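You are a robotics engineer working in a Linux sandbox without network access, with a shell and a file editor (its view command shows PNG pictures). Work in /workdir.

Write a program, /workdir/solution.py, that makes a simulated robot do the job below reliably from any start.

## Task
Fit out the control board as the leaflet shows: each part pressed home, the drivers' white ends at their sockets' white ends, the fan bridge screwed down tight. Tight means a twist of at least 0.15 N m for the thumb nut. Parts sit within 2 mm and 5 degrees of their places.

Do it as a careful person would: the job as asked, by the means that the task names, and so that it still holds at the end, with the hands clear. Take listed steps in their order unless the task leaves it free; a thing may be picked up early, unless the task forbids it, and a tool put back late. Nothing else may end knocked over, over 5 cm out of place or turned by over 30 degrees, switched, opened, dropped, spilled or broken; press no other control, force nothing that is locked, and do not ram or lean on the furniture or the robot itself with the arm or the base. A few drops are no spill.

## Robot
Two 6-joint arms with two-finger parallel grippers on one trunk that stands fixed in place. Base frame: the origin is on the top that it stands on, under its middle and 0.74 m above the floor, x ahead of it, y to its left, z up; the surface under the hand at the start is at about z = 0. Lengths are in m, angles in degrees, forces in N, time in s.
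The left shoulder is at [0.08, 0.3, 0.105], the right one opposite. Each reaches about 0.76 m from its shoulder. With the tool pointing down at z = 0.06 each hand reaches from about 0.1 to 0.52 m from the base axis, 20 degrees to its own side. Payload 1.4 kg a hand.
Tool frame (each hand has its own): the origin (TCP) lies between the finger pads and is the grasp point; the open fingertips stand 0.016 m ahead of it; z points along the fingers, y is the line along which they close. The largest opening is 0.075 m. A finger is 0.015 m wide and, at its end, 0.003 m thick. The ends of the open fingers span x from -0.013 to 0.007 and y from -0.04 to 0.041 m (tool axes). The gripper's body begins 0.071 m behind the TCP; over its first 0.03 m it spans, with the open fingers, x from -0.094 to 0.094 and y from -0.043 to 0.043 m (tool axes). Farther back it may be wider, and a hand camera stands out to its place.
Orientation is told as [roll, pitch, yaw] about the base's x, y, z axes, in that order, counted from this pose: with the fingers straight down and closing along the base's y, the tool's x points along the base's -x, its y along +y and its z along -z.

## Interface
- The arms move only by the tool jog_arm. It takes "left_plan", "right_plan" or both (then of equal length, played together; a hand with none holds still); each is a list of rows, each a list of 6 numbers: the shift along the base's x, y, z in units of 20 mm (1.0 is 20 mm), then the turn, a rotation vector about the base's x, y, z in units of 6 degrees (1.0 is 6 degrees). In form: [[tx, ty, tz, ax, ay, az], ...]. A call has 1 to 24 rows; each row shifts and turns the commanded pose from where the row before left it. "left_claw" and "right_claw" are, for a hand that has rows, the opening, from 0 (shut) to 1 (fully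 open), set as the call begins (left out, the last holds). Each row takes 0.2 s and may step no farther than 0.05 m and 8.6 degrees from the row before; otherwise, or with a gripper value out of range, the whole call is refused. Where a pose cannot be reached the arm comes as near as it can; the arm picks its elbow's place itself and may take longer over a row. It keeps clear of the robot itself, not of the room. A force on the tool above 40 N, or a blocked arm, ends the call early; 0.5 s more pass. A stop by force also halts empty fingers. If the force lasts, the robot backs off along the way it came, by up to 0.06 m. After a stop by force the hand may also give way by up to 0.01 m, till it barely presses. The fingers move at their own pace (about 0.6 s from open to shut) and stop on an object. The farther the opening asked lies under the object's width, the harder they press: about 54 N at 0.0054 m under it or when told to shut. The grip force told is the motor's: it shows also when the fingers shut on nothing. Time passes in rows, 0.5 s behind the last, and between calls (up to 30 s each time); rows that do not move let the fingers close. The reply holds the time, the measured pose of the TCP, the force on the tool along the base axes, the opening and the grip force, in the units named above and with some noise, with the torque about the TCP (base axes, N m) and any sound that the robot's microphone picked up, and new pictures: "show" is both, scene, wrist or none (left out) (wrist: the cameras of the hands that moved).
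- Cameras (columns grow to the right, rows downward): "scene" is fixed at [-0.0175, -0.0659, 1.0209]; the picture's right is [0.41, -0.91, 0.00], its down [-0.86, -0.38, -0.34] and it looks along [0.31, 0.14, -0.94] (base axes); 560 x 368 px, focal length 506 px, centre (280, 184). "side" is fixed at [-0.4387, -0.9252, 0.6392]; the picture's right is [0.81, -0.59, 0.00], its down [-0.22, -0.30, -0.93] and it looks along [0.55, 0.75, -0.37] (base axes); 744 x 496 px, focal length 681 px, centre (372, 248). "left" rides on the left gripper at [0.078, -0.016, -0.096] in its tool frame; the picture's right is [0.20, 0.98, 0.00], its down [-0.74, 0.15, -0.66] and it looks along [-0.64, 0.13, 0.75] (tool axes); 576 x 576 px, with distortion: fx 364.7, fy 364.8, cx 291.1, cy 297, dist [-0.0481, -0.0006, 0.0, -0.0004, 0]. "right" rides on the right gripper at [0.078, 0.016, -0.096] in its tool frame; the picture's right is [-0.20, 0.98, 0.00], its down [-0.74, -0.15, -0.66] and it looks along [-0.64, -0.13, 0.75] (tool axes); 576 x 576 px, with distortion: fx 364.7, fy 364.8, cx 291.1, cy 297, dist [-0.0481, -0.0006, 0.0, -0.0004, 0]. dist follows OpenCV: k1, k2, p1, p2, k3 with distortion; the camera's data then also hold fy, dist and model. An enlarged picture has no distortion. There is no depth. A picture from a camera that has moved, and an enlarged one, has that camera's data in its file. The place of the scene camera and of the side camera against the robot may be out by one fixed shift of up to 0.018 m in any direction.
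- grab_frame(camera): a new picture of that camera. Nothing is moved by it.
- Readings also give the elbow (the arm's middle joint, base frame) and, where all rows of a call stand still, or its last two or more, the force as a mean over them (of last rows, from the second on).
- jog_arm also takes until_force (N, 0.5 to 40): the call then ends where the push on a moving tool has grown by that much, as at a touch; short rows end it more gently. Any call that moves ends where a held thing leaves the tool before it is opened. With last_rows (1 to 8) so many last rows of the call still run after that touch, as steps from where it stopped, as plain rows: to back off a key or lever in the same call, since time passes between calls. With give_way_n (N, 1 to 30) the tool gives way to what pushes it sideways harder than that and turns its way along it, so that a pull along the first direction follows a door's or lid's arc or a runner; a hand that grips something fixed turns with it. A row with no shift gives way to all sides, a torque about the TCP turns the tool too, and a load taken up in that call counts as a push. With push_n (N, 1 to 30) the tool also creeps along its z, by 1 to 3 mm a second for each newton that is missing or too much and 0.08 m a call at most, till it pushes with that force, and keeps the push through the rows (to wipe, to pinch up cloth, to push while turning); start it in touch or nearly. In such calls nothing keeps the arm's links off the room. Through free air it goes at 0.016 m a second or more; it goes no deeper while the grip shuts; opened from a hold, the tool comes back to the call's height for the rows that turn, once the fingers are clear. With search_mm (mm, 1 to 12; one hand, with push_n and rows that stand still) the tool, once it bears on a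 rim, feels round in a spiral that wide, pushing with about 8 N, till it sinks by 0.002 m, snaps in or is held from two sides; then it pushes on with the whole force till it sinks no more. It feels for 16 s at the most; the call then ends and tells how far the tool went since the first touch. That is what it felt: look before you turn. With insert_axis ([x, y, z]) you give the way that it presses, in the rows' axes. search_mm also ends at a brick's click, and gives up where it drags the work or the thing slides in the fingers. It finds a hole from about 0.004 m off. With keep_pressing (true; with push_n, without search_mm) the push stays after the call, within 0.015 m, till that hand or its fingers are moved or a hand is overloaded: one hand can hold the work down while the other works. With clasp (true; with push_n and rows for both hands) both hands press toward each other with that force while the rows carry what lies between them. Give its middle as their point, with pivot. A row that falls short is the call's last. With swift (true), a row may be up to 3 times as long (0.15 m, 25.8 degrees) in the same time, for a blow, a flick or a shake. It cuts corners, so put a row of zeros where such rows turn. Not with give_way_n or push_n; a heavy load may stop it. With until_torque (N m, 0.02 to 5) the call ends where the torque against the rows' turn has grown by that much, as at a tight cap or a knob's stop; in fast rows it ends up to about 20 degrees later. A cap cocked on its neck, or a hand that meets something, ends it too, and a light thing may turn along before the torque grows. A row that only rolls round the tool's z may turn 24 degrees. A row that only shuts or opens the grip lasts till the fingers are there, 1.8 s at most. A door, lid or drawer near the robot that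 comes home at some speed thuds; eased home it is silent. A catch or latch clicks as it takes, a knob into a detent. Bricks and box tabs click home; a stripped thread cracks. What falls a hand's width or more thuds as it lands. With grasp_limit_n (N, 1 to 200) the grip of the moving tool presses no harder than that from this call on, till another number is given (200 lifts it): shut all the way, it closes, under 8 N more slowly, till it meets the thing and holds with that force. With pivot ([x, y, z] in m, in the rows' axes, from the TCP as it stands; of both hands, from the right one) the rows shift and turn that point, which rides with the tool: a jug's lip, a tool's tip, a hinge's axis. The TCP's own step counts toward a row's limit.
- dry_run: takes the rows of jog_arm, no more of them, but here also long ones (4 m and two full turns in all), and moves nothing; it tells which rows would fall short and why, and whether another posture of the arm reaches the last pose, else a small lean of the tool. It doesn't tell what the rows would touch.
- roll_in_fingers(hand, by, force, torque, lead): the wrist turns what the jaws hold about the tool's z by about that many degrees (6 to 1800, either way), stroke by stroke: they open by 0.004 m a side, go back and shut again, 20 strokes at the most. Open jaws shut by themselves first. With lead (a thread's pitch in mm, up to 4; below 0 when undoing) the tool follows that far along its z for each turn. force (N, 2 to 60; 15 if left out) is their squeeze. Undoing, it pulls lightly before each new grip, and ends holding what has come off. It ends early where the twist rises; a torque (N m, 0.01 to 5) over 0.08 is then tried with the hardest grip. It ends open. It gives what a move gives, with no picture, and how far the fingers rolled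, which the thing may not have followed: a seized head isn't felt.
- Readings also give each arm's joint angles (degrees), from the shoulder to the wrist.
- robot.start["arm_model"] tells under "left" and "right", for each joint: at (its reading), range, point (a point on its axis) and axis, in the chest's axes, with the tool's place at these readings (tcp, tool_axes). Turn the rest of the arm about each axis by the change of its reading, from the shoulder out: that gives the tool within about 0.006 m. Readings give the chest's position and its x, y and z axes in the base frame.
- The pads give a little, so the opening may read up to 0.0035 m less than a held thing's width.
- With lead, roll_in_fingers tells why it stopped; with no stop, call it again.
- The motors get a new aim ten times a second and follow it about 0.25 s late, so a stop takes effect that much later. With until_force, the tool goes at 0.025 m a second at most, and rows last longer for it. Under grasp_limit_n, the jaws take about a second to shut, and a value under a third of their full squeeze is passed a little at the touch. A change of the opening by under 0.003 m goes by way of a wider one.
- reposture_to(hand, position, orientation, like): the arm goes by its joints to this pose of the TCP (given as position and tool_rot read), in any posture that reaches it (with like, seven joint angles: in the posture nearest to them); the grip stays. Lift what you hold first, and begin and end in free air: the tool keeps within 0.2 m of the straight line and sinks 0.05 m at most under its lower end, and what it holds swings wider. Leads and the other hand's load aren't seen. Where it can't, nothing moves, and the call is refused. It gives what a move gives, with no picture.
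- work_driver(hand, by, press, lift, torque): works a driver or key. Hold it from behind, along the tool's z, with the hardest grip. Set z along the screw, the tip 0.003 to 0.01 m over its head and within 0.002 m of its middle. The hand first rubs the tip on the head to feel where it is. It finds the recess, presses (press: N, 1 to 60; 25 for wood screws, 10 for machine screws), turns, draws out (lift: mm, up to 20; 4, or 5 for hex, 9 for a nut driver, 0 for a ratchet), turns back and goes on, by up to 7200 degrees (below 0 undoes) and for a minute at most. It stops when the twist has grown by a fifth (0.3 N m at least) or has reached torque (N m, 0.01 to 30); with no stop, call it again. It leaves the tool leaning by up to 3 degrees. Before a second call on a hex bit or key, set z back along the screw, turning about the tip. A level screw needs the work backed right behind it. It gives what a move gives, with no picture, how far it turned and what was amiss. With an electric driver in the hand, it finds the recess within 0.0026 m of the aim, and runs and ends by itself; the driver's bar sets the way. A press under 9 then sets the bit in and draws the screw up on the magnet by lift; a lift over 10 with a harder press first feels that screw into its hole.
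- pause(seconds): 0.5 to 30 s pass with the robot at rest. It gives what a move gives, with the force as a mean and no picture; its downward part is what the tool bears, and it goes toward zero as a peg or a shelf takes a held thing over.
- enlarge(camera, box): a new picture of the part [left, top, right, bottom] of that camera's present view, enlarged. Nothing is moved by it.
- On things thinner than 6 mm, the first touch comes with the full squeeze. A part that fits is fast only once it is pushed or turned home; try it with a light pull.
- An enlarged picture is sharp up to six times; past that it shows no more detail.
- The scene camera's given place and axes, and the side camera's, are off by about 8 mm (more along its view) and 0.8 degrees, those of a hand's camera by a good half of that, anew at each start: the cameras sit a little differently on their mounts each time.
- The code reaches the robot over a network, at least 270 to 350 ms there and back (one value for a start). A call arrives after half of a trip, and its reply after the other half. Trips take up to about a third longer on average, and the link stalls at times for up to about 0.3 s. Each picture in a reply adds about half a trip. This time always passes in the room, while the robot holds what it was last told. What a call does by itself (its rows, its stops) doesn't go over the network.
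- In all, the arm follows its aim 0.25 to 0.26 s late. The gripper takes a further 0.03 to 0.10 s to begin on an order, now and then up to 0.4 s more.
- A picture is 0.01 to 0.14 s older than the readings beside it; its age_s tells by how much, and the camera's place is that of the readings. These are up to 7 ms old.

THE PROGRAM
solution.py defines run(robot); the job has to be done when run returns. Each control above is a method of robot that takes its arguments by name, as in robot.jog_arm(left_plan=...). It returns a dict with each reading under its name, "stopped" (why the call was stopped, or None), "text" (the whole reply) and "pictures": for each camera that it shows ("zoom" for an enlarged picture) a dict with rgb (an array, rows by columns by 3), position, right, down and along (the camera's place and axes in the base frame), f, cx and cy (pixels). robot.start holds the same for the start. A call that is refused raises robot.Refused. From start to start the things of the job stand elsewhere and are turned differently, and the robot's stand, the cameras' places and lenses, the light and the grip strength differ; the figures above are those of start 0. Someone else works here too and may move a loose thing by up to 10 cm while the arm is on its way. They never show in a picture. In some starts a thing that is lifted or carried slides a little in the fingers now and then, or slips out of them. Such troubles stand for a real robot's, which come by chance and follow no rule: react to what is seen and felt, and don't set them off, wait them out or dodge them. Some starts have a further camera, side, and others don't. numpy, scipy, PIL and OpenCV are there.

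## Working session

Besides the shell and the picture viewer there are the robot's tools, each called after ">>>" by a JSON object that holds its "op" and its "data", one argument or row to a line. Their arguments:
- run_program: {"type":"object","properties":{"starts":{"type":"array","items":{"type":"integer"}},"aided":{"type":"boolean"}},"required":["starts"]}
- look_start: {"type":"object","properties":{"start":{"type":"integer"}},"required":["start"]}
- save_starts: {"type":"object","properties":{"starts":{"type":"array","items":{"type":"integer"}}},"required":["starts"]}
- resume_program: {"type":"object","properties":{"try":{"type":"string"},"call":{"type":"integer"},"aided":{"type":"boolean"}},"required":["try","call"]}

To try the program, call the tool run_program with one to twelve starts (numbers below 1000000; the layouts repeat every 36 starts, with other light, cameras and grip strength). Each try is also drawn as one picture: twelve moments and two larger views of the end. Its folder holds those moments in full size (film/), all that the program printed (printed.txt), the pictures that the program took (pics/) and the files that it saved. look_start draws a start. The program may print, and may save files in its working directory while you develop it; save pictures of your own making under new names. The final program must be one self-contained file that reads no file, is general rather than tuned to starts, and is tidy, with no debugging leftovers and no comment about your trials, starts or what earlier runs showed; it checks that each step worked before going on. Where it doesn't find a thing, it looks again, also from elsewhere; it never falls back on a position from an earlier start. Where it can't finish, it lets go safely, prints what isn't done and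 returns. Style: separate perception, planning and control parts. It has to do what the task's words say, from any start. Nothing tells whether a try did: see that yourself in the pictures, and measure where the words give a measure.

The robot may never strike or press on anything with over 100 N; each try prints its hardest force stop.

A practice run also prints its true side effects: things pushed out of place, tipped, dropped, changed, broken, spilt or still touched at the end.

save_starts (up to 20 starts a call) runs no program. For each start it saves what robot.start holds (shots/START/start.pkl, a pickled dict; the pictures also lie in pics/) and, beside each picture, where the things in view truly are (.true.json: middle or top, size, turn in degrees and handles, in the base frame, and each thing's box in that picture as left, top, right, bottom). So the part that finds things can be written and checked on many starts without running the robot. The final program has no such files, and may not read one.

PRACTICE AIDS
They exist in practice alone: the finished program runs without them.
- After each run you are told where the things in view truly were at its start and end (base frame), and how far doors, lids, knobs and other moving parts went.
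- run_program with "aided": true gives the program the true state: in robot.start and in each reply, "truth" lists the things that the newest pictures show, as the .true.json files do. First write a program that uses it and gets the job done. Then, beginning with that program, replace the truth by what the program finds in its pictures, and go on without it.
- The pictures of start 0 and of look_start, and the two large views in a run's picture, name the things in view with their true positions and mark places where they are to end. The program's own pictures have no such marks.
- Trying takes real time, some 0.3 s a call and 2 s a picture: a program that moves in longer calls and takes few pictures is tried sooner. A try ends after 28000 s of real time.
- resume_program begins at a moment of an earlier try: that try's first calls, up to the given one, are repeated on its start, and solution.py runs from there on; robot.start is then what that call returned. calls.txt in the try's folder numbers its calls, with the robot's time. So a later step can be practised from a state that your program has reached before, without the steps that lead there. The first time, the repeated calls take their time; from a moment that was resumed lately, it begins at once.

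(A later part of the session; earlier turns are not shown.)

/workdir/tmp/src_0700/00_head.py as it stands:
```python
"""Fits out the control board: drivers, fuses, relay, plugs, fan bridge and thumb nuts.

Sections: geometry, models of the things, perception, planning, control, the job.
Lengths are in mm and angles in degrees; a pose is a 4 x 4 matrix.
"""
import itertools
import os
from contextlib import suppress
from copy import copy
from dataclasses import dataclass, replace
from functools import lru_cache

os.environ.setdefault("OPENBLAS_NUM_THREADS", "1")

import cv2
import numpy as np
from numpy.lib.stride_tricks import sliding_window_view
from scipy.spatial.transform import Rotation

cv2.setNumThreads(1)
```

```bash
cd /workdir; wc -l src/*.py; awk 'length>120 {print FILENAME": "FNR": "length}' src/*.py; diff -r tmp/src_0701 src | head -400
```

```text
    23 src/00_head.py
   178 src/10_geometry.py
    79 src/15_kinematics.py
   200 src/20_models.py
   266 src/30_fit.py
   171 src/40_calibration.py
   118 src/45_parts.py
   259 src/46_bench.py
   204 src/50_space.py
   270 src/55_grasps.py
   316 src/60_control.py
   280 src/70_eyes.py
   299 src/74_hands.py
   162 src/80_job.py
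  2825 total
src/46_bench.py: 92: 126
src/46_bench.py: 251: 127
src/50_space.py: 84: 122
src/50_space.py: 118: 123
src/55_grasps.py: 29: 133
src/55_grasps.py: 42: 131
src/55_grasps.py: 48: 134
src/55_grasps.py: 208: 121
src/55_grasps.py: 215: 127
src/60_control.py: 36: 125
src/60_control.py: 45: 125
src/60_control.py: 288: 131
src/70_eyes.py: 246: 129
src/74_hands.py: 156: 141
src/74_hands.py: 200: 137
src/74_hands.py: 254: 127
src/80_job.py: 14: 122
diff -r tmp/src_0701/15_kinematics.py src/15_kinematics.py
15c15,16
<         self.tool = pose((np.array(model["tcp"]) + chest) * 1000, Rotation.from_matrix(np.array(model["tool_axes"]).T).as_matrix())
---
>         self.tool = pose((np.array(model["tcp"]) + chest) * 1000,
>                          Rotation.from_matrix(np.array(model["tool_axes"]).T).as_matrix())
diff -r tmp/src_0701/20_models.py src/20_models.py
72c72,73
<     solids = [block(0, 0, 18.55, 4.2, 0, 10.3, colour, radius=0.4), block(0, 0, 19.1, 4.9, 10.3, 12.4, colour, radius=0.4)]
---
>     solids = [block(0, 0, 18.55, 4.2, 0, 10.3, colour, radius=0.4),
>               block(0, 0, 19.1, 4.9, 10.3, 12.4, colour, radius=0.4)]
86c87,88
<         solids += [marking(circle(76 * side, 0, 6.6), 2, PLATE + 0.2, 1, "black"), block(x, 0, 39.7, 39.7, PLATE, 14, "black"),
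---
>         solids += [marking(circle(76 * side, 0, 6.6), 2, PLATE + 0.2, 1, "black"),
>                    block(x, 0, 39.7, 39.7, PLATE, 14, "black"),
88c90,91
<         solids += [marking(circle(x + a, b, 4.5, 12), 2, 14.3, 1, "metal", fine=True) for a in (-16, 16) for b in (-16, 16)]
---
>         solids += [marking(circle(x + a, b, 4.5, 12), 2, 14.3, 1, "metal", fine=True) for a in (-16, 16)
>                    for b in (-16, 16)]
97c100,101
<     solids = [block(0, 3, 180, 114.6, -1.6, 0, "pcb"), block(0, 3, 196, 124, -BOARD_HEIGHT, 6 - BOARD_HEIGHT, "pcb", radius=2)]
---
>     solids = [block(0, 3, 180, 114.6, -1.6, 0, "pcb"),
>               block(0, 3, 196, 124, -BOARD_HEIGHT, 6 - BOARD_HEIGHT, "pcb", radius=2)]
100c104,105
<         solids += [block(x, BACK_ROW - 13.27, 18.9, 2.55, 0, 8.45, "white"), Solid(circle(x, 54, 6.35), 2, 0, 7.5, "metal", radius=0.4)]
---
>         solids += [block(x, BACK_ROW - 13.27, 18.9, 2.55, 0, 8.45, "white"),
>                    Solid(circle(x, 54, 6.35), 2, 0, 7.5, "metal", radius=0.4)]
109c114,115
<                    marking(circle(x, BACK_ROW, 3.1), 2, STUD_TOP, 1, "white"), marking(circle(np.sign(x) * 94.1, 3, 6), 2, -8, 1, "metal")]
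---
>                    marking(circle(x, BACK_ROW, 3.1), 2, STUD_TOP, 1, "white"),
>                    marking(circle(np.sign(x) * 94.1, 3, 6), 2, -8, 1, "metal")]
114c120,121
<                        marking(rectangle(first + 6 * k, y, 2.14, 1.7), 2, 0.63, 1, "tan" if y and k % 2 == 0 else "black", fine=True)]
---
>                        marking(rectangle(first + 6 * k, y, 2.14, 1.7), 2, 0.63, 1, "tan"
>                                if y and k % 2 == 0 else "black", fine=True)]
123c130,131
<         solids += [block(x, y, width, depth, 5, top, "metal"), marking(rectangle(x, y, width - 8, depth - 8), 2, top, 1, "black")]
---
>         solids += [block(x, y, width, depth, 5, top, "metal"),
>                    marking(rectangle(x, y, width - 8, depth - 8), 2, top, 1, "black")]
150,151c158,161
< BLUE_FUSE, RED_FUSE = (Kind(f"{name} fuse", Shape(fuse_solids(colour)), colour, ((0, 19.1, 4.6, 0, 12.4), (90, 4.9, 18, 0, 12.4)),
<                             6.5, (0, 180), (rot(3 * EX) @ EY, rot(-3 * EX) @ -EY)) for name, colour in (("blue", "sky"), ("red", "red")))
---
> BLUE_FUSE, RED_FUSE = (Kind(f"{name} fuse", Shape(fuse_solids(colour)), colour,
>                             ((0, 19.1, 4.6, 0, 12.4), (90, 4.9, 18, 0, 12.4)),
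>                             6.5, (0, 180), (rot(3 * EX) @ EY, rot(-3 * EX) @ -EY))
>                        for name, colour in (("blue", "sky"), ("red", "red")))
156c166,167
< NUT = Kind("thumb nut", Shape(nut_solids(), 0.72), None, ((90, 22.8, 4, 10.5, 21.5), (90, 11.6, 4, 0, 10.4)), STUD_TOP - POST_TOP - PLATE,
---
> NUT = Kind("thumb nut", Shape(nut_solids(), 0.72), None, ((90, 22.8, 4, 10.5, 21.5), (90, 11.6, 4, 0, 10.4)),
>            STUD_TOP - POST_TOP - PLATE,
166c177,178
<     [("relay", RELAY, (RELAY_X, FRONT_ROW, 11))] + [(f"{name} plug", PLUG, (x, FRONT_ROW, 10)) for name, x in zip(("BED", "HEAD"), PLUG_X)],
---
>     [("relay", RELAY, (RELAY_X, FRONT_ROW, 11))]
>          + [(f"{name} plug", PLUG, (x, FRONT_ROW, 10)) for name, x in zip(("BED", "HEAD"), PLUG_X)],
183c195,196
<         sections = [[(x, side * (opening / 2 + y)) for x, y in ((back, inner), (front, inner), (front, outer), (back, outer))]
---
>         sections = [[(x, side * (opening / 2 + y))
>                      for x, y in ((back, inner), (front, inner), (front, outer), (back, outer))]
185c198,199
<         solids += [Solid(sections[i], 2, FINGER[i, 0], FINGER[i + 1, 0], "black", ending=sections[i + 1]) for i in range(len(FINGER) - 1)]
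---
>         solids += [Solid(sections[i], 2, FINGER[i, 0], FINGER[i + 1, 0], "black", ending=sections[i + 1])
>                    for i in range(len(FINGER) - 1)]
diff -r tmp/src_0701/30_fit.py src/30_fit.py
118c118,119
<         shade = np.where(order[:, None] == 0, np.abs(shade), np.maximum(shade * order[:, None], -0.25 * shade * order[:, None]))
---
>         shade = np.where(order[:, None] == 0, np.abs(shade),
>                          np.maximum(shade * order[:, None], -0.25 * shade * order[:, None]))
249c250,251
<         direction = np.round(np.degrees(np.arctan2(outline.normals[:, 1], outline.normals[:, 0])) / 22.5).astype(int) % 8
---
>         direction = np.round(np.degrees(np.arctan2(outline.normals[:, 1], outline.normals[:, 0]))
>                              / 22.5).astype(int) % 8
251c253,254
<         weights = np.r_[np.where(outline.materials[0] == outline.materials[1], 0.8, 1.5), np.full(len(inner), 2.25 * COLOUR_WEIGHT)]
---
>         weights = np.r_[np.where(outline.materials[0] == outline.materials[1], 0.8, 1.5),
>                         np.full(len(inner), 2.25 * COLOUR_WEIGHT)]
diff -r tmp/src_0701/40_calibration.py src/40_calibration.py
53c53,54
<         return camera, np.hstack(columns + [rigid_jacobian(pose(self.kinematics.base), point), rigid_jacobian(camera, point)])
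---
>         return camera, np.hstack(columns
>                                  + [rigid_jacobian(pose(self.kinematics.base), point), rigid_jacobian(camera, point)])
146c147,148
<     patches = [rectangle_round(view.on_level(outline, 8.0)) for outline in patches_of(green, 10 * view.f / view.depth(near))]
---
>     patches = [rectangle_round(view.on_level(outline, 8.0))
>                for outline in patches_of(green, 10 * view.f / view.depth(near))]
159c161,162
<             yield from search_shape(view, BOARD, None, eye + (apply(guess, BOARD.centre) - eye) * scale, rotations, 48, blockers)
---
>             yield from search_shape(view, BOARD, None, eye + (apply(guess, BOARD.centre) - eye) * scale,
>                                     rotations, 48, blockers)
164c167,168
<             best = fit_shape(view, BOARD, max(fits, key=lambda fit: fit.evidence).pose, loose, reach=3, blockers=blockers)
---
>             best = fit_shape(view, BOARD, max(fits, key=lambda fit: fit.evidence).pose, loose, reach=3,
>                              blockers=blockers)
diff -r tmp/src_0701/45_parts.py src/45_parts.py
45c45,46
<     return min((difference(where, each) for each in like_poses(kind, wanted)), key=lambda step: np.linalg.norm(step[3:]))
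---
>     return min((difference(where, each) for each in like_poses(kind, wanted)),
>                key=lambda step: np.linalg.norm(step[3:]))
65c66,67
<         for start in search_shape(view, kind.shape, kind.colour, apply(expected, kind.shape.centre), rotations, radius, blockers):
---
>         for start in search_shape(view, kind.shape, kind.colour, apply(expected, kind.shape.centre), rotations,
>                                   radius, blockers):
95c97,98
<         found += [fit_in_views(views, best.kind, best.pose @ middle @ pose(rotation=turn) @ inv(middle), 7) for turn in turned]
---
>         found += [fit_in_views(views, best.kind, best.pose @ middle @ pose(rotation=turn) @ inv(middle), 7)
>                   for turn in turned]
diff -r tmp/src_0701/46_bench.py src/46_bench.py
19c19,20
<     return tuple(np.clip(((points[..., k] - CELLS[0, 0, k]) / CELL + 0.5).astype(int), 0, NOWHERE.shape[k] - 1) for k in (0, 1))
---
>     return tuple(np.clip(((points[..., k] - CELLS[0, 0, k]) / CELL + 0.5).astype(int), 0, NOWHERE.shape[k] - 1)
>                  for k in (0, 1))
71c72,73
<         cream = (warmth > np.percentile(np.r_[warmth[grey & dull], 0], 30) + 0.11) & (saturation < 0.42) & (brightness > 0.85 * self.ground)
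---
>         cream = (warmth > np.percentile(np.r_[warmth[grey & dull], 0], 30)
>                  + 0.11) & (saturation < 0.42) & (brightness > 0.85 * self.ground)
77c79,80
<         shades = {"pink": light * pink, "metal": light * (saturation < 0.3) * ~pink, "orange": likeness(image, "orange")}
---
>         shades = {"pink": light * pink, "metal": light * (saturation < 0.3) * ~pink,
>                   "orange": likeness(image, "orange")}
93c96,97
<             rings = [cv2.warpAffine(grey, np.c_[np.eye(2), offset / CELL], grey.shape[::-1]) for offset in circle(0, 0, 14, 12)]
---
>             rings = [cv2.warpAffine(grey, np.c_[np.eye(2), offset / CELL], grey.shape[::-1])
>                      for offset in circle(0, 0, 14, 12)]
106c110,111
<         marked = (marks > 0.3) & visible & ~self.paper & ~grown(union(self.shadow(corners, height) for corners in known), 3)
---
>         marked = (marks > 0.3) & visible & ~self.paper & ~grown(union(self.shadow(corners, height)
>                                                                       for corners in known), 3)
110c115,116
<             if np.ptp(CELLS[region], axis=0).max() < 62 and usable[cell_of(middle)] and worth > (4 if cue == "hole" else 35):
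---
>             if np.ptp(CELLS[region],
>                       axis=0).max() < 62 and usable[cell_of(middle)] and worth > (4 if cue == "hole" else 35):
119c125,126
<     face, _ = shape.cast(pose((0, 0, 1e4), rot(EX * 180)) @ pose(rotation=rot(EZ * heading)), grid.reshape(-1, 2) * (1e-4, -1e-4))
---
>     face, _ = shape.cast(pose((0, 0, 1e4), rot(EX * 180)) @ pose(rotation=rot(EZ * heading)),
>                          grid.reshape(-1, 2) * (1e-4, -1e-4))
136c143,144
<     scores = np.array([cv2.filter2D(layer, -1, pattern, borderType=cv2.BORDER_CONSTANT) for pattern in patterns]) * WORK_AREA[::2, ::2]
---
>     scores = np.array([cv2.filter2D(layer, -1, pattern, borderType=cv2.BORDER_CONSTANT)
>                        for pattern in patterns]) * WORK_AREA[::2, ::2]
153,154c161,164
<                 fits += [fit_shape(chart.view, shape, start, belief((8, 8, 1), (0.4, 0.4, 5)), 8, chart.blockers) for start in starts]
<     return max((fit for fit in fits if fit.support > 0.65 and fit.evidence > 90), key=lambda fit: fit.evidence, default=None)
---
>                 fits += [fit_shape(chart.view, shape, start, belief((8, 8, 1), (0.4, 0.4, 5)), 8, chart.blockers)
>                          for start in starts]
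>     return max((fit for fit in fits if fit.support > 0.65 and fit.evidence > 90),
>                key=lambda fit: fit.evidence, default=None)
168c178,179
<         self.to_clutter, self.to_tall = (distance_to(mask) - distance_to(~mask) for mask in (clutter, grown(grown(tall, -8), 8)))
---
>         self.to_clutter, self.to_tall = (distance_to(mask) - distance_to(~mask)
>                                          for mask in (clutter, grown(grown(tall, -8), 8)))
182c193,194
<         return np.minimum(low, self.to_tall[cell_of(points - EX * points[..., 2:] * np.tan(self.LEAN))] * np.cos(self.LEAN))
---
>         return np.minimum(low,
>                           self.to_tall[cell_of(points - EX * points[..., 2:] * np.tan(self.LEAN))] * np.cos(self.LEAN))
196c208,209
<         return sum(each is kind for step in STEPS for _, each, _ in step) - sum(part.kind is kind for part in self.parts)
---
>         return sum(each is kind for step in STEPS
>                    for _, each, _ in step) - sum(part.kind is kind for part in self.parts)
218c231,232
<         things = [(part.kind.shape, part.pose) for part in self.parts if part not in without] + list(self.fixtures.items())
---
>         things = [(part.kind.shape, part.pose)
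>                   for part in self.parts if part not in without] + list(self.fixtures.items())
224c238,239
<         return [part.corners for part in self.parts] + [apply(where, shape.corners) for shape, where in self.fixtures.items()]
---
>         return [part.corners for part in self.parts] + [apply(where, shape.corners)
>                                                         for shape, where in self.fixtures.items()]
230c245,246
<             under = (np.abs(apply(inv(where), point) - (shape.lo + shape.hi) / 2) < (shape.hi - shape.lo) / 2)[:, :2].all(1)
---
>             under = (np.abs(apply(inv(where), point) - (shape.lo + shape.hi) / 2) < (shape.hi - shape.lo)
>                      / 2)[:, :2].all(1)
diff -r tmp/src_0701/50_space.py src/50_space.py
24c24,25
<     return [(Shape([block(0, 0, 2 * half[0], 2 * half[1], -half[2], half[2], "black")]), where) for where, half in boxes]
---
>     return [(Shape([block(0, 0, 2 * half[0], 2 * half[1], -half[2], half[2], "black")]), where)
>             for where, half in boxes]
93c94,95
<         own = (np.linalg.norm(from_shoulder - share[..., None] * upper[:, None], axis=2) - hand[::4, 3] - np.interp(share, (0.15, 0.3), (38, 30))).min(1)
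---
>         own = (np.linalg.norm(from_shoulder - share[..., None] * upper[:, None], axis=2) - hand[::4, 3]
>                - np.interp(share, (0.15, 0.3), (38, 30))).min(1)
102c104,105
<         return np.where((margin > 2.5) & (folded < 1.7), (np.maximum(9 - margin, 0) / 6) ** 2 + folded ** 2 + shunned, np.inf)
---
>         return np.where((margin > 2.5) & (folded < 1.7),
>                         (np.maximum(9 - margin, 0) / 6) ** 2 + folded ** 2 + shunned, np.inf)
144c147,148
<         plain = [(np.zeros(6), *option) for option in sorted(itertools.product((0, 50, 110), (0, 48, 66, 100, 160)), key=sum)]
---
>         plain = [(np.zeros(6), *option)
>                  for option in sorted(itertools.product((0, 50, 110), (0, 48, 66, 100, 160)), key=sum)]
197c201,202
<     speeds = np.minimum(1.0, 0.35 * np.minimum(np.arange(count), np.arange(count)[::-1]) + 0.3) if ease else np.ones(count)
---
>     speeds = np.minimum(1.0,
>                         0.35 * np.minimum(np.arange(count), np.arange(count)[::-1]) + 0.3) if ease else np.ones(count)
diff -r tmp/src_0701/55_grasps.py src/55_grasps.py
34c34,35
<             places += [(x, np.max((height - 0.9 + (FINGER_CORNERS - EX * x) @ slope) / slope[2])) for x in np.arange(-12, 8, 1.0)]
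---
>             places += [(x, np.max((height - 0.9 + (FINGER_CORNERS - EX * x) @ slope) / slope[2]))
>                        for x in np.arange(-12, 8, 1.0)]
96c97,98
<     gaps = (up[:, 0] * x - np.abs(up[:, 1]) * (y + grasps.widths[:, None] / 2) + up[:, 2] * z + up[:, 3] - margin).min(1)
---
>     gaps = (up[:, 0] * x - np.abs(up[:, 1]) * (y + grasps.widths[:, None] / 2) + up[:, 2] * z + up[:, 3]
>             - margin).min(1)
148c150,151
<         costs = np.array([[cost_of(reach, boxes, each) for reach, boxes in zip(self.reaches, self.boxes)] for each in poses])
---
>         costs = np.array([[cost_of(reach, boxes, each) for reach, boxes in zip(self.reaches, self.boxes)]
>                           for each in poses])
157c160,161
<                 costs += np.minimum(grasp_costs(reach, self.grasps, shifted(source, share * slide), boxes, 0, 12, costs < np.inf), 30) / 3
---
>                 costs += np.minimum(grasp_costs(reach, self.grasps, shifted(source, share * slide), boxes, 0, 12,
>                                                 costs < np.inf), 30) / 3
168c172,173
<             partly = grasp_costs(reach, self.grasps, shifted(goal, EZ * (self.kind.pins - 4)), boxes, RELEASE_OPENING, 8, np.isinf(home))
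---
>             partly = grasp_costs(reach, self.grasps, shifted(goal, EZ * (self.kind.pins - 4)), boxes, RELEASE_OPENING,
>                                  8, np.isinf(home))
178c183,184
<         return Move(float(table[arm, grasp]) + SET_DOWN_COST * (not final), arm, self.grasps.poses[grasp], self.grasps.widths[grasp],
---
>         return Move(float(table[arm, grasp]) + SET_DOWN_COST * (not final), arm, self.grasps.poses[grasp],
>                     self.grasps.widths[grasp],
185c191,192
<             poses = np.array([resting_pose(self.kind, spot, up, heading) for spot in self.spots for heading in range(0, 360, 20)])
---
>             poses = np.array([resting_pose(self.kind, spot, up, heading) for spot in self.spots
>                               for heading in range(0, 360, 20)])
194c201,202
<                     found = reach.costs(tools, reach.hand(width + SPARE_OPENING)[::-3], boxes, 25, comfort=16, table=False)
---
>                     found = reach.costs(tools, reach.hand(width + SPARE_OPENING)[::-3], boxes, 25,
>                                         comfort=16, table=False)
203c211,212
<         return min((move for move in moves if move.cost < np.inf), key=lambda move: move.cost - 12 * move.target[2, 2], default=None)
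---
>         return min((move for move in moves if move.cost < np.inf),
>                    key=lambda move: move.cost - 12 * move.target[2, 2], default=None)
212c221,222
<         moves = [move for move in self.through(vetted, sources, [where[2, :3]]) if move.cost < np.inf] if self.spots else []
---
>         moves = [move
>                  for move in self.through(vetted, sources, [where[2, :3]]) if move.cost < np.inf] if self.spots else []
218c228,229
<         return replace(min(moves, key=lambda move: move.cost - np.log(ease(move) + 1e-9)), rough=True) if moves else None
---
>         return replace(min(moves, key=lambda move: move.cost - np.log(ease(move) + 1e-9)),
>                        rough=True) if moves else None
229c240,241
<             best = min([best] + [replace(first, cost=first.cost + rest) for first, rest in zip(firsts, onward)], key=lambda move: move.cost)
---
>             best = min([best] + [replace(first, cost=first.cost + rest) for first, rest in zip(firsts, onward)],
>                        key=lambda move: move.cost)
diff -r tmp/src_0701/60_control.py src/60_control.py
111c111,112
<         return [(gripper_shape(round(self.gap)), self.tool)] + ([(self.load.kind.shape, self.carried)] if self.load else [])
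---
>         return [(gripper_shape(round(self.gap)), self.tool)] + ([(self.load.kind.shape, self.carried)]
>                                                                 if self.load else [])
124c125,126
<         path = np.concatenate([resample(np.array(pair), self.kinematics, 1.12)[1:] for pair in zip(path[:-1], path[1:])])
---
>         path = np.concatenate([resample(np.array(pair), self.kinematics, 1.12)[1:]
>                                for pair in zip(path[:-1], path[1:])])
146c148,149
<         self.call("reposture_to", hand=self.side, position=position, orientation=angles, like=np.insert(q, 2, 0.0).tolist())
---
>         self.call("reposture_to", hand=self.side, position=position, orientation=angles,
>                   like=np.insert(q, 2, 0.0).tolist())
177c180,181
<         self.follow([self.q] + [self.reach.lifted(self.q, shift * share) for share in (0.25, 0.5, 0.75, 1)], pace, dwell=1)
---
>         self.follow([self.q] + [self.reach.lifted(self.q, shift * share) for share in (0.25, 0.5, 0.75, 1)],
>                     pace, dwell=1)
190c194,195
<         self.lead = {way: way * np.clip(way * lead, least * self.FRICTION, most * self.FRICTION) for way, lead in self.lead.items()}
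---
>         self.lead = {way: way * np.clip(way * lead, least * self.FRICTION, most * self.FRICTION)
>                      for way, lead in self.lead.items()}
206c211,212
<                 options.append((np.sum(left ** 2) + np.sum((A * self.STEP_ERROR) ** 2) + 100 * max(left.max() - 0.7, 0), step))
---
>                 options.append((np.sum(left ** 2) + np.sum((A * self.STEP_ERROR) ** 2)
>                                 + 100 * max(left.max() - 0.7, 0), step))
226c232,233
<             if way * (command[1] - self.q[1]) > self.FRICTION[1] + 0.6 and abs(self.q[1] - before) < 0.15 + (not attempt) * 9:
---
>             if way * (command[1]
>                       - self.q[1]) > self.FRICTION[1] + 0.6 and abs(self.q[1] - before) < 0.15 + (not attempt) * 9:
248c255,256
<         self.body = [box_between(pose(), (-55, -55, 0), (55, 55, 95)), box_between(pose((0, 0, 60), rot(EY * -19)), (-25, -25, 0), (20, 25, 600)),
---
>         self.body = [box_between(pose(), (-55, -55, 0), (55, 55, 95)),
>                      box_between(pose((0, 0, 60), rot(EY * -19)), (-25, -25, 0), (20, 25, 600)),
270,271c278,281
<         feet = [box_between(foot, *(((-30, -30, 0), (30, 30, 100)) if snug else ((-45, -45, 0), (55, 45, 140)))) for foot in self.feet]
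<         return self.bench.boxes([*without, arm.load]) + self.body + feet + other.reach.bulk(self.parking(other) if parked else other.q)
---
>         feet = [box_between(foot, *(((-30, -30, 0), (30, 30, 100)) if snug else ((-45, -45, 0), (55, 45, 140))))
>                 for foot in self.feet]
>         return self.bench.boxes([*without, arm.load]) + self.body + feet + other.reach.bulk(self.parking(other)
>                                                                                             if parked else other.q)
diff -r tmp/src_0701/70_eyes.py src/70_eyes.py
37c37,38
<         options = [(q, sight) for q, sight in zip(model.rough_joints(tools), sights) if np.abs(q - tried).max(1).min() > 15]
---
>         options = [(q, sight)
>                    for q, sight in zip(model.rough_joints(tools), sights) if np.abs(q - tried).max(1).min() > 15]
111c112,113
<         tools, _ = arm.reach.viewpoints(np.minimum(target, (470, 999, 0)), (220, 250, 285, 320), self.trunk.boxes(arm), 14)
---
>         tools, _ = arm.reach.viewpoints(np.minimum(target, (470, 999, 0)), (220, 250, 285, 320),
>                                         self.trunk.boxes(arm), 14)
123c125,126
<             worth.append((weights @ in_sight(view, clear, points) + 1e-3) / (1 + again) / (1 + np.abs(q - arm.q).max() / 400))
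---
>             worth.append((weights @ in_sight(view, clear, points) + 1e-3) / (1 + again)
>                          / (1 + np.abs(q - arm.q).max() / 400))
140c143,144
<             alike = [BOARD] if kind is PLUG and not thorough else [solid for solid in BOARD.solids if solid.material in lookalikes]
---
>             alike = [BOARD] if kind is PLUG and not thorough else [solid for solid in BOARD.solids
>                                                                    if solid.material in lookalikes]
143c147,148
<                 seeds = [seed for seed in chart.seeds(cue, known) if all(np.linalg.norm(seed - other) > 7 for other in tried)]
---
>                 seeds = [seed for seed in chart.seeds(cue, known)
>                          if all(np.linalg.norm(seed - other) > 7 for other in tried)]
150c155,156
<                 kinds = [k for k in SMALL_KINDS if k is kind or kind.colour and k.colour and likeness(middle, k.colour).mean() > 0.08]
---
>                 kinds = [k for k in SMALL_KINDS
>                          if k is kind or kind.colour and k.colour and likeness(middle, k.colour).mean() > 0.08]
152c158,159
<                 sightings = [each for each in sightings if all(np.linalg.norm(each.part.middle - p.middle) > 9 for p in bench.parts)]
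---
>                 sightings = [each for each in sightings
>                              if all(np.linalg.norm(each.part.middle - p.middle) > 9 for p in bench.parts)]
160c167,168
<         doubtful = not self.bench.missing(part.kind) or part.kind is PLUG and part.corners[:, 2].min() > BOARD_HEIGHT + 7
---
>         doubtful = not self.bench.missing(part.kind) or part.kind is PLUG and part.corners[:,
>                                                                                            2].min() > BOARD_HEIGHT + 7
169,170c177,180
<             boxes = self.trunk.boxes(arm, [part]) + [box_between(pose(centre * (1, 1, 0)), (-size, -size, 0), (size, size, centre[2] + 20))]
<             tools, sights = arm.reach.viewpoints(centre, (170, 200, 235, 280) if size < 40 else (220, 260, 300), boxes, 12)
---
>             boxes = self.trunk.boxes(arm, [part]) + [box_between(pose(centre * (1, 1, 0)), (-size, -size, 0),
>                                                                  (size, size, centre[2] + 20))]
>             tools, sights = arm.reach.viewpoints(centre, (170, 200, 235, 280)
>                                                  if size < 40 else (220, 260, 300), boxes, 12)
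172c182,183
<             cost = (np.degrees(np.arccos(-sights[:, 2])) / 12 - 2.7) ** 2 + np.linalg.norm(tools[:, :3, 3] - centre, axis=1) / 70
---
>             cost = (np.degrees(np.arccos(-sights[:, 2])) / 12
>                     - 2.7) ** 2 + np.linalg.norm(tools[:, :3, 3] - centre, axis=1) / 70
228c239,240
<             fit = fit_shape(view, kind.shape, fit.pose, belief((0.5, 0.2, 0.5), (0.5, 1.5, 0.5)), 1.0, hand, expected=arm.held)
---
```

```bash
cd /workdir; cat src/00_head.py; sed -n 60,200p src/20_models.py; sed -n 112,122p src/30_fit.py; sed -n 243,266p src/30_fit.py; sed -n 45,58p src/40_calibration.py; sed -n 140,171p src/40_calibration.py
```

```text
"""Fits out the control board: drivers, fuses, relay, plugs, fan bridge and thumb nuts.

The hands' cameras first find the board, which also calibrates the arms, and then the parts. Each part is
taken, turned over on the table where need be, lined up by sight, put home and checked, in the leaflet's order.

Sections: geometry, kinematics, models of the things, perception, planning, control, the job.
Lengths are in mm and angles in degrees; a pose is a 4 x 4 matrix.
"""
import itertools
import os
from contextlib import suppress
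from copy import copy
from dataclasses import dataclass, replace
from functools import lru_cache

os.environ.setdefault("OPENBLAS_NUM_THREADS", "1")

import cv2
import numpy as np
from numpy.lib.stride_tricks import sliding_window_view
from scipy.spatial.transform import Rotation

cv2.setNumThreads(1)

def relay_solids():
    two = np.array([(-4.55, 2.4), (-4.1, 3.0), (-3.3, 3.0), (-2.85, 2.3), (-4.6, 0.25), (-2.45, 0.25)])
    nought = circle(-1.0, -2.65, 2.0, 8, 22.5) * [0.92, 1.5] + [-0.1, 1.32]
    text = [two + [0, 1.05], two + [0, -4.3], np.r_[nought, nought[:1]],
            [(-0.4, 1.05), (-0.4, 4.3), (-2.0, 1.95), (0.35, 1.95)], [(2.1, 4.35), (3.35, 1.1), (4.6, 4.35)],
            [(2.1, -4.3), (3.35, -1.0), (4.6, -4.3)], [(2.6, -3.2), (4.1, -3.2)]]
    return ([block(0, 0, 22.6, 15.2, 0, 25.1, "yellow", radius=0.9)] + lettering(text, 25.2, 0.6)
            + [Solid(blade(0, 6.4, 9, 1.2), 0, x - 0.4, x + 0.4, "metal") for x in (-8, 2.4, 7.4)])


def fuse_solids(colour):
    solids = [block(0, 0, 18.55, 4.2, 0, 10.3, colour, radius=0.4),
              block(0, 0, 19.1, 4.9, 10.3, 12.4, colour, radius=0.4)]
    return solids + [Solid(blade(x, 5.3, 6.5), 1, -0.35, 0.35, "metal") for x in (-4.65, 4.65)]


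def nut_solids():
    return [Solid(circle(0, 0, 11.6, 24), 2, 0, 10.4, "metal"), Solid(circle(0, 0, 22.9, 32), 2, 10.4, 21.2, "metal"),
            marking(circle(0, 0, 21.1, 32), 2, 22, 1, "white"), marking(circle(0, 0, 5.9), 2, 22.03, 1, "black"),
            marking(circle(0, 0, 5.9), 2, 0, -1, "black")]


def bridge_solids():
    solids = [block(0, 0, 172, 44.2, 0, PLATE + 0.2, "orange", radius=0.5)]
    for side in (-1, 1):
        x = 24 * side
        solids += [marking(circle(76 * side, 0, 6.6), 2, PLATE + 0.2, 1, "black"),
                   block(x, 0, 39.7, 39.7, PLATE, 14, "black"),
                   marking(circle(x, 0, 17.1, 24), 2, 14, 1, "white")]
        solids += [marking(circle(x + a, b, 4.5, 12), 2, 14.3, 1, "metal", fine=True) for a in (-16, 16)
                   for b in (-16, 16)]
    return solids


def board_solids():
    def socket(x, y, width, depth, height, material, holes, inside="slot"):
        return [block(x, y, width, depth, 0, height, material)] + [
            marking(rectangle(x + at, y, *size), 2, height, 1, inside, fine=True) for at, *size in holes]

    solids = [block(0, 3, 180, 114.6, -1.6, 0, "pcb"),
              block(0, 3, 196, 124, -BOARD_HEIGHT, 6 - BOARD_HEIGHT, "pcb", radius=2)]
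    for x in DRIVER_X:
        solids += socket(x, BACK_ROW, 18.9, 24, 8.5, "black", [(-6.35, 3.1, 20.85), (6.35, 3.1, 20.85)])
        solids += [block(x, BACK_ROW - 13.27, 18.9, 2.55, 0, 8.45, "white"),
                   Solid(circle(x, 54, 6.35), 2, 0, 7.5, "metal", radius=0.4)]
    for x in PLUG_X:
        solids += socket(x, FRONT_ROW, 18.9, 12.9, 10, "green", [(-3.66, 8.6, 9.1), (4.44, 6.6, 9.1)], "pcb")
    for x in FUSE_X:
        solids += socket(x, FRONT_ROW, 21.3, 7.3, 10, "black", [(-4.65, 7.7, 3.3), (4.65, 7.7, 3.3)])
    solids += socket(RELAY_X, FRONT_ROW, 24.1, 16.9, 11, "black", [(x, 3.3, 8.9) for x in (-8, 2.4, 7.4)])
    for x in POST_X:
        solids += [Solid(circle(x, BACK_ROW, 10, 6, 30), 2, 0, POST_TOP, "brass"),
                   Solid(circle(x, BACK_ROW, 5.05), 2, POST_TOP, STUD_TOP - 1.1, "metal"),
                   marking(circle(x, BACK_ROW, 3.1), 2, STUD_TOP, 1, "white"),
                   marking(circle(np.sign(x) * 94.1, 3, 6), 2, -8, 1, "metal")]
        solids += [marking(circle(np.sign(x) * 85, y, 5), 2, 1.6, 1, "metal") for y in (-49, 55)]
    for first, count in ((-80, 11), (32, 9)):
        for k, y in itertools.product(range(count), (0, -9)):
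            solids += [block(first + 6 * k, y, 3.4, 1.7, 0, 0.63, "metal", fine=True),
                       marking(rectangle(first + 6 * k, y, 2.14, 1.7), 2, 0.63, 1, "tan"
                               if y and k % 2 == 0 else "black", fine=True)]
    return solids + [block(0, -3, 14, 14, 0, 1.3, "black"), block(0, -3, 17, 12.2, 0, 0.6, "metal"),
                     block(0, -3, 12.2, 17, 0, 0.6, "metal"), block(18.1, -3, 10.3, 4, 0, 2.9, "metal", radius=1)]


def stand_solids():
    solids = [block(0, 0, 140, 96, 0, 5, "metal", radius=1)]
    for x, y, width, depth, top in ((-46, 24, 27, 16.5, 16), (0, 24, 24.3, 10.3, 13.5), (46, 24, 24.3, 10.3, 13.5),
                                    (-26, -24, 23, 16.5, 15), (26, -24, 23, 16.5, 15)):
        solids += [block(x, y, width, depth, 5, top, "metal"),
                   marking(rectangle(x, y, width - 8, depth - 8), 2, top, 1, "black")]
    return solids


@dataclass(eq=False)
class Kind:
    """A sort of part.

    Each of its `holds` is a pair of faces for the fingers: the heading of the line across them, their
    distance apart, their length, and their lower and upper edges. `pins` is how far the part goes into
    its place, `turns` are the turns about z that leave it the same, `rests` the axes that may point
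    up when it is set down, and `leans` the angles from straight above at which it may be gripped.
    `leeway` tells how closely it has to be lined up with its place: shift, tilt and turn.
    """
    name: str
    shape: Shape
    colour: str
    holds: tuple
    pins: float
    turns: tuple = (0,)
    rests: tuple = (EZ, EX, -EX, EY, -EY)
    leans: range = range(-180, 180, 5)
    leeway: tuple = (0.3, 1.6, 1.2)


BLUE_DRIVER, GOLD_DRIVER = (Kind(f"{colour} driver", Shape(driver_solids(colour)), colour,
                                 ((0, 15.2, 19, 0, 14), (90, 20.4, 15, 0, 9)), 6) for colour in ("blue", "gold"))
BLUE_FUSE, RED_FUSE = (Kind(f"{name} fuse", Shape(fuse_solids(colour)), colour,
                            ((0, 19.1, 4.6, 0, 12.4), (90, 4.9, 18, 0, 12.4)),
                            6.5, (0, 180), (rot(3 * EX) @ EY, rot(-3 * EX) @ -EY))
                       for name, colour in (("blue", "sky"), ("red", "red")))
RELAY = Kind("relay", Shape(relay_solids()), "yellow", ((0, 22.6, 14, 0, 25), (90, 15.2, 21, 0, 25)), 9)
PLUG = Kind("plug", Shape(plug_solids()), "green", ((0, 17.1, 11.5, 0, 15), (90, 12.4, 16, 0, 15)), 7.9)
BRIDGE = Kind("fan bridge", Shape(bridge_solids()), "orange", ((90, 44.2, 30, 0, 6),), STUD_TOP - POST_TOP,
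              (0, 180), (EZ,), range(-30, 31, 5), (0.55, 0.8, 0.35))
NUT = Kind("thumb nut", Shape(nut_solids(), 0.72), None, ((90, 22.8, 4, 10.5, 21.5), (90, 11.6, 4, 0, 10.4)),
           STUD_TOP - POST_TOP - PLATE,
           tuple(range(0, 360, 15)), (EZ, EX, -EX), range(-180, 180, 10), (0.3, 1.6, 9))
SMALL_KINDS = (BLUE_DRIVER, GOLD_DRIVER, RELAY, PLUG, BLUE_FUSE, RED_FUSE, NUT)
BOARD, STAND, PAD = Shape(board_solids()), Shape(stand_solids()), Shape([block(0, 0, 124, 96, 0, 5, "pink", radius=1)])

# The leaflet's steps in their order: what goes where on the board.
STEPS = (
    [(f"driver {name}", kind, (x, BACK_ROW, 8.5)) for name, kind, x in
     zip(("X", "Y", "Z", "FEED"), 3 * [BLUE_DRIVER] + [GOLD_DRIVER], DRIVER_X)],
    [("15 A fuse", BLUE_FUSE, (FUSE_X[0], FRONT_ROW, 10)), ("10 A fuse", RED_FUSE, (FUSE_X[1], FRONT_ROW, 10))],
    [("relay", RELAY, (RELAY_X, FRONT_ROW, 11))]
         + [(f"{name} plug", PLUG, (x, FRONT_ROW, 10)) for name, x in zip(("BED", "HEAD"), PLUG_X)],
    [("fan bridge", BRIDGE, (0, BACK_ROW, POST_TOP))],
    [(f"{name} nut", NUT, (x, BACK_ROW, POST_TOP + PLATE)) for name, x in zip(("left", "right"), POST_X)],
)

# Sections of a finger in the tool's frame: z, back and front x, inner and outer y beyond half the opening.
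FINGER = np.array([(16, -6.1, 4.5, 0, 1.8), (14.5, -6.3, 6.2, 0, 2.65), (3.15, -16.9, 5.7, 0.1, 5.06),
                   (-10.7, -28.8, 5.8, 0.75, 7.44), (-27, -44.1, 7.4, 1.8, 12.2), (-47, -76, 7.3, 3.0, 20.5),
                   (-52, -94, 7.3, 3.2, 21.8), (-69, -94, 7.3, 3.2, 21.8)])
FINGER_CORNERS = np.array([(-6.3, 0, 15.5), (6.2, 0, 15), (4.5, 0, 16), (-6.1, 0, 16)])
FULL_OPENING = 75.0


@lru_cache(maxsize=None)
def gripper_shape(opening):
    solids = [block(-44, 0, 100, 90, -90, -69, "black")]
    for side in (-1, 1):
        sections = [[(x, side * (opening / 2 + y))
                     for x, y in ((back, inner), (front, inner), (front, outer), (back, outer))]
                    for _, back, front, inner, outer in FINGER]
        solids += [Solid(sections[i], 2, FINGER[i, 0], FINGER[i + 1, 0], "black", ending=sections[i + 1])
                   for i in range(len(FINGER) - 1)]
    return Shape(solids)
        shade = np.sum(slope * hue, axis=2)
        tint = slope - shade[..., None] * hue
        before, after = self.materials
        order = np.sign(SHADE_RANK[after] - SHADE_RANK[before]) * (np.abs(SHADE_RANK[after] - SHADE_RANK[before]) > 1)
        change = HUES[after] - HUES[before]
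        change = unit(change) * (np.linalg.norm(change, axis=1, keepdims=True) > 0.12)
        shade = np.where(order[:, None] == 0, np.abs(shade),
                         np.maximum(shade * order[:, None], -0.25 * shade * order[:, None]))
        tinted = np.einsum("pok,pk->po", tint, change)
        tinted = np.where(change.any(1)[:, None], tinted, 0.5 * np.linalg.norm(tint, axis=2))
        return np.maximum(shade + 2.0 * tinted, 0) / level, np.linalg.norm(slope, axis=2)
    maps = np.array(maps + [1.3 * alike - 0.3, 0.3 - 0.8 * alike], np.float32) * usable
    windows = sliding_window_view(maps, (2 * slide + 1, 2 * slide + 1), axis=(1, 2))
    found, pitch = [], 1.5 * grain * view.f / depth
    for rotation in rotations:
        where = pose(centre - rotation @ shape.centre, rotation)
        outline = Outline(view, shape, where, pitch, coarse=True)
        inner, materials, _ = covered(view, shape, where, pitch if colour else 99)
        direction = np.round(np.degrees(np.arctan2(outline.normals[:, 1], outline.normals[:, 0]))
                             / 22.5).astype(int) % 8
        layer = np.r_[direction, np.where(materials == MATERIAL_INDEX.get(colour), 8, 9)]
        weights = np.r_[np.where(outline.materials[0] == outline.materials[1], 0.8, 1.5),
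                        np.full(len(inner), 2.25 * COLOUR_WEIGHT)]
        spots = np.round((np.concatenate([outline.pixels, inner]) - corner) * zoom).astype(int) - slide
        spots = np.clip(spots, 0, windows.shape[1] - 1)
        score = np.tensordot(np.float32(weights), windows[layer, spots[:, 1], spots[:, 0]], 1)
        row, column = np.unravel_index(score.argmax(), score.shape)
        shift = view.camera[:3, :2] @ (np.array([column, row]) - slide) / zoom * depth / view.f
        found.append((float(score.max()), shifted(where, shift)))
    found.sort(key=lambda item: -item[0])
    best = []
    for _, where in found:
        if len(best) < keep and all(pose_gap(where, other)[1] > 25 for other in best):
            best.append(where)
    return best
        return q if np.isnan(q).any() else 2 * q + self.errors[:6] - self.bent(q, self.terms(q, play))

    def sensitivity(self, q, terms, point):
        """The camera's pose, and how a point that rides with it moves with each error."""
        bent = self.bent(q, terms)
        camera = self.foot @ self.kinematics.forward(bent) @ self.mount
        joints = self.kinematics.jacobian(bent, apply(inv(self.foot), point))
        columns = [joints * row for row in terms]
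        return camera, np.hstack(columns
                                 + [rigid_jacobian(pose(self.kinematics.base), point), rigid_jacobian(camera, point)])


def rigid_jacobian(frame, point):
    """Shift of a point and turn, per mm along and per degree about the axes of a frame that carries it."""
    return pose((*middle, points[0, 2]), rot(EZ * (turn + 90 * (sides[1] > sides[0])))), np.array(sorted(sides)[::-1])


def board_by_colour(view, near):
    """Rough poses of the board, from the green patch of about its size that lies nearest to a point."""
    image = view.blurred(1.0)
    green = image[..., 1] - np.maximum(image[..., 0], image[..., 2]) > 0.08 * image[..., 1] + 4
    patches = [rectangle_round(view.on_level(outline, 8.0))
               for outline in patches_of(green, 10 * view.f / view.depth(near))]
    patches = [where for where, sides in patches if 130 < sides[0] < 290 and 60 < sides[1] < 190]
    patches.sort(key=lambda where: np.linalg.norm(where[:3, 3] - near))
    return [where @ pose((0, 0, BOARD_HEIGHT - 8), rot(EZ * turn)) for where in patches[:1] for turn in (0, 180)]


def find_board(view, guesses, doubt, blockers):
    """The board's pose in a view, or None; the first of the guesses is in doubt by so many mm."""
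    loose, eye = belief(25, 6), view.camera[:3, 3]

    def searched():
        for guess, scale in itertools.product(guesses, (1, 0.96, 1.04, 0.92, 1.08)):
            rotations = [rot(EZ * turn) @ guess[:3, :3] for turn in range(-9, 10, 3)]
            yield from search_shape(view, BOARD, None, eye + (apply(guess, BOARD.centre) - eye) * scale,
                                    rotations, 48, blockers)

    for starts in (guesses[:int(doubt < 30)], searched()):
        fits = [fit_shape(view, BOARD, start, loose, reach=10, blockers=blockers, quick=True) for start in starts]
        if fits:
            best = fit_shape(view, BOARD, max(fits, key=lambda fit: fit.evidence).pose, loose, reach=3,
                             blockers=blockers)
            if best.support > 0.6:
                return best
    return None
```

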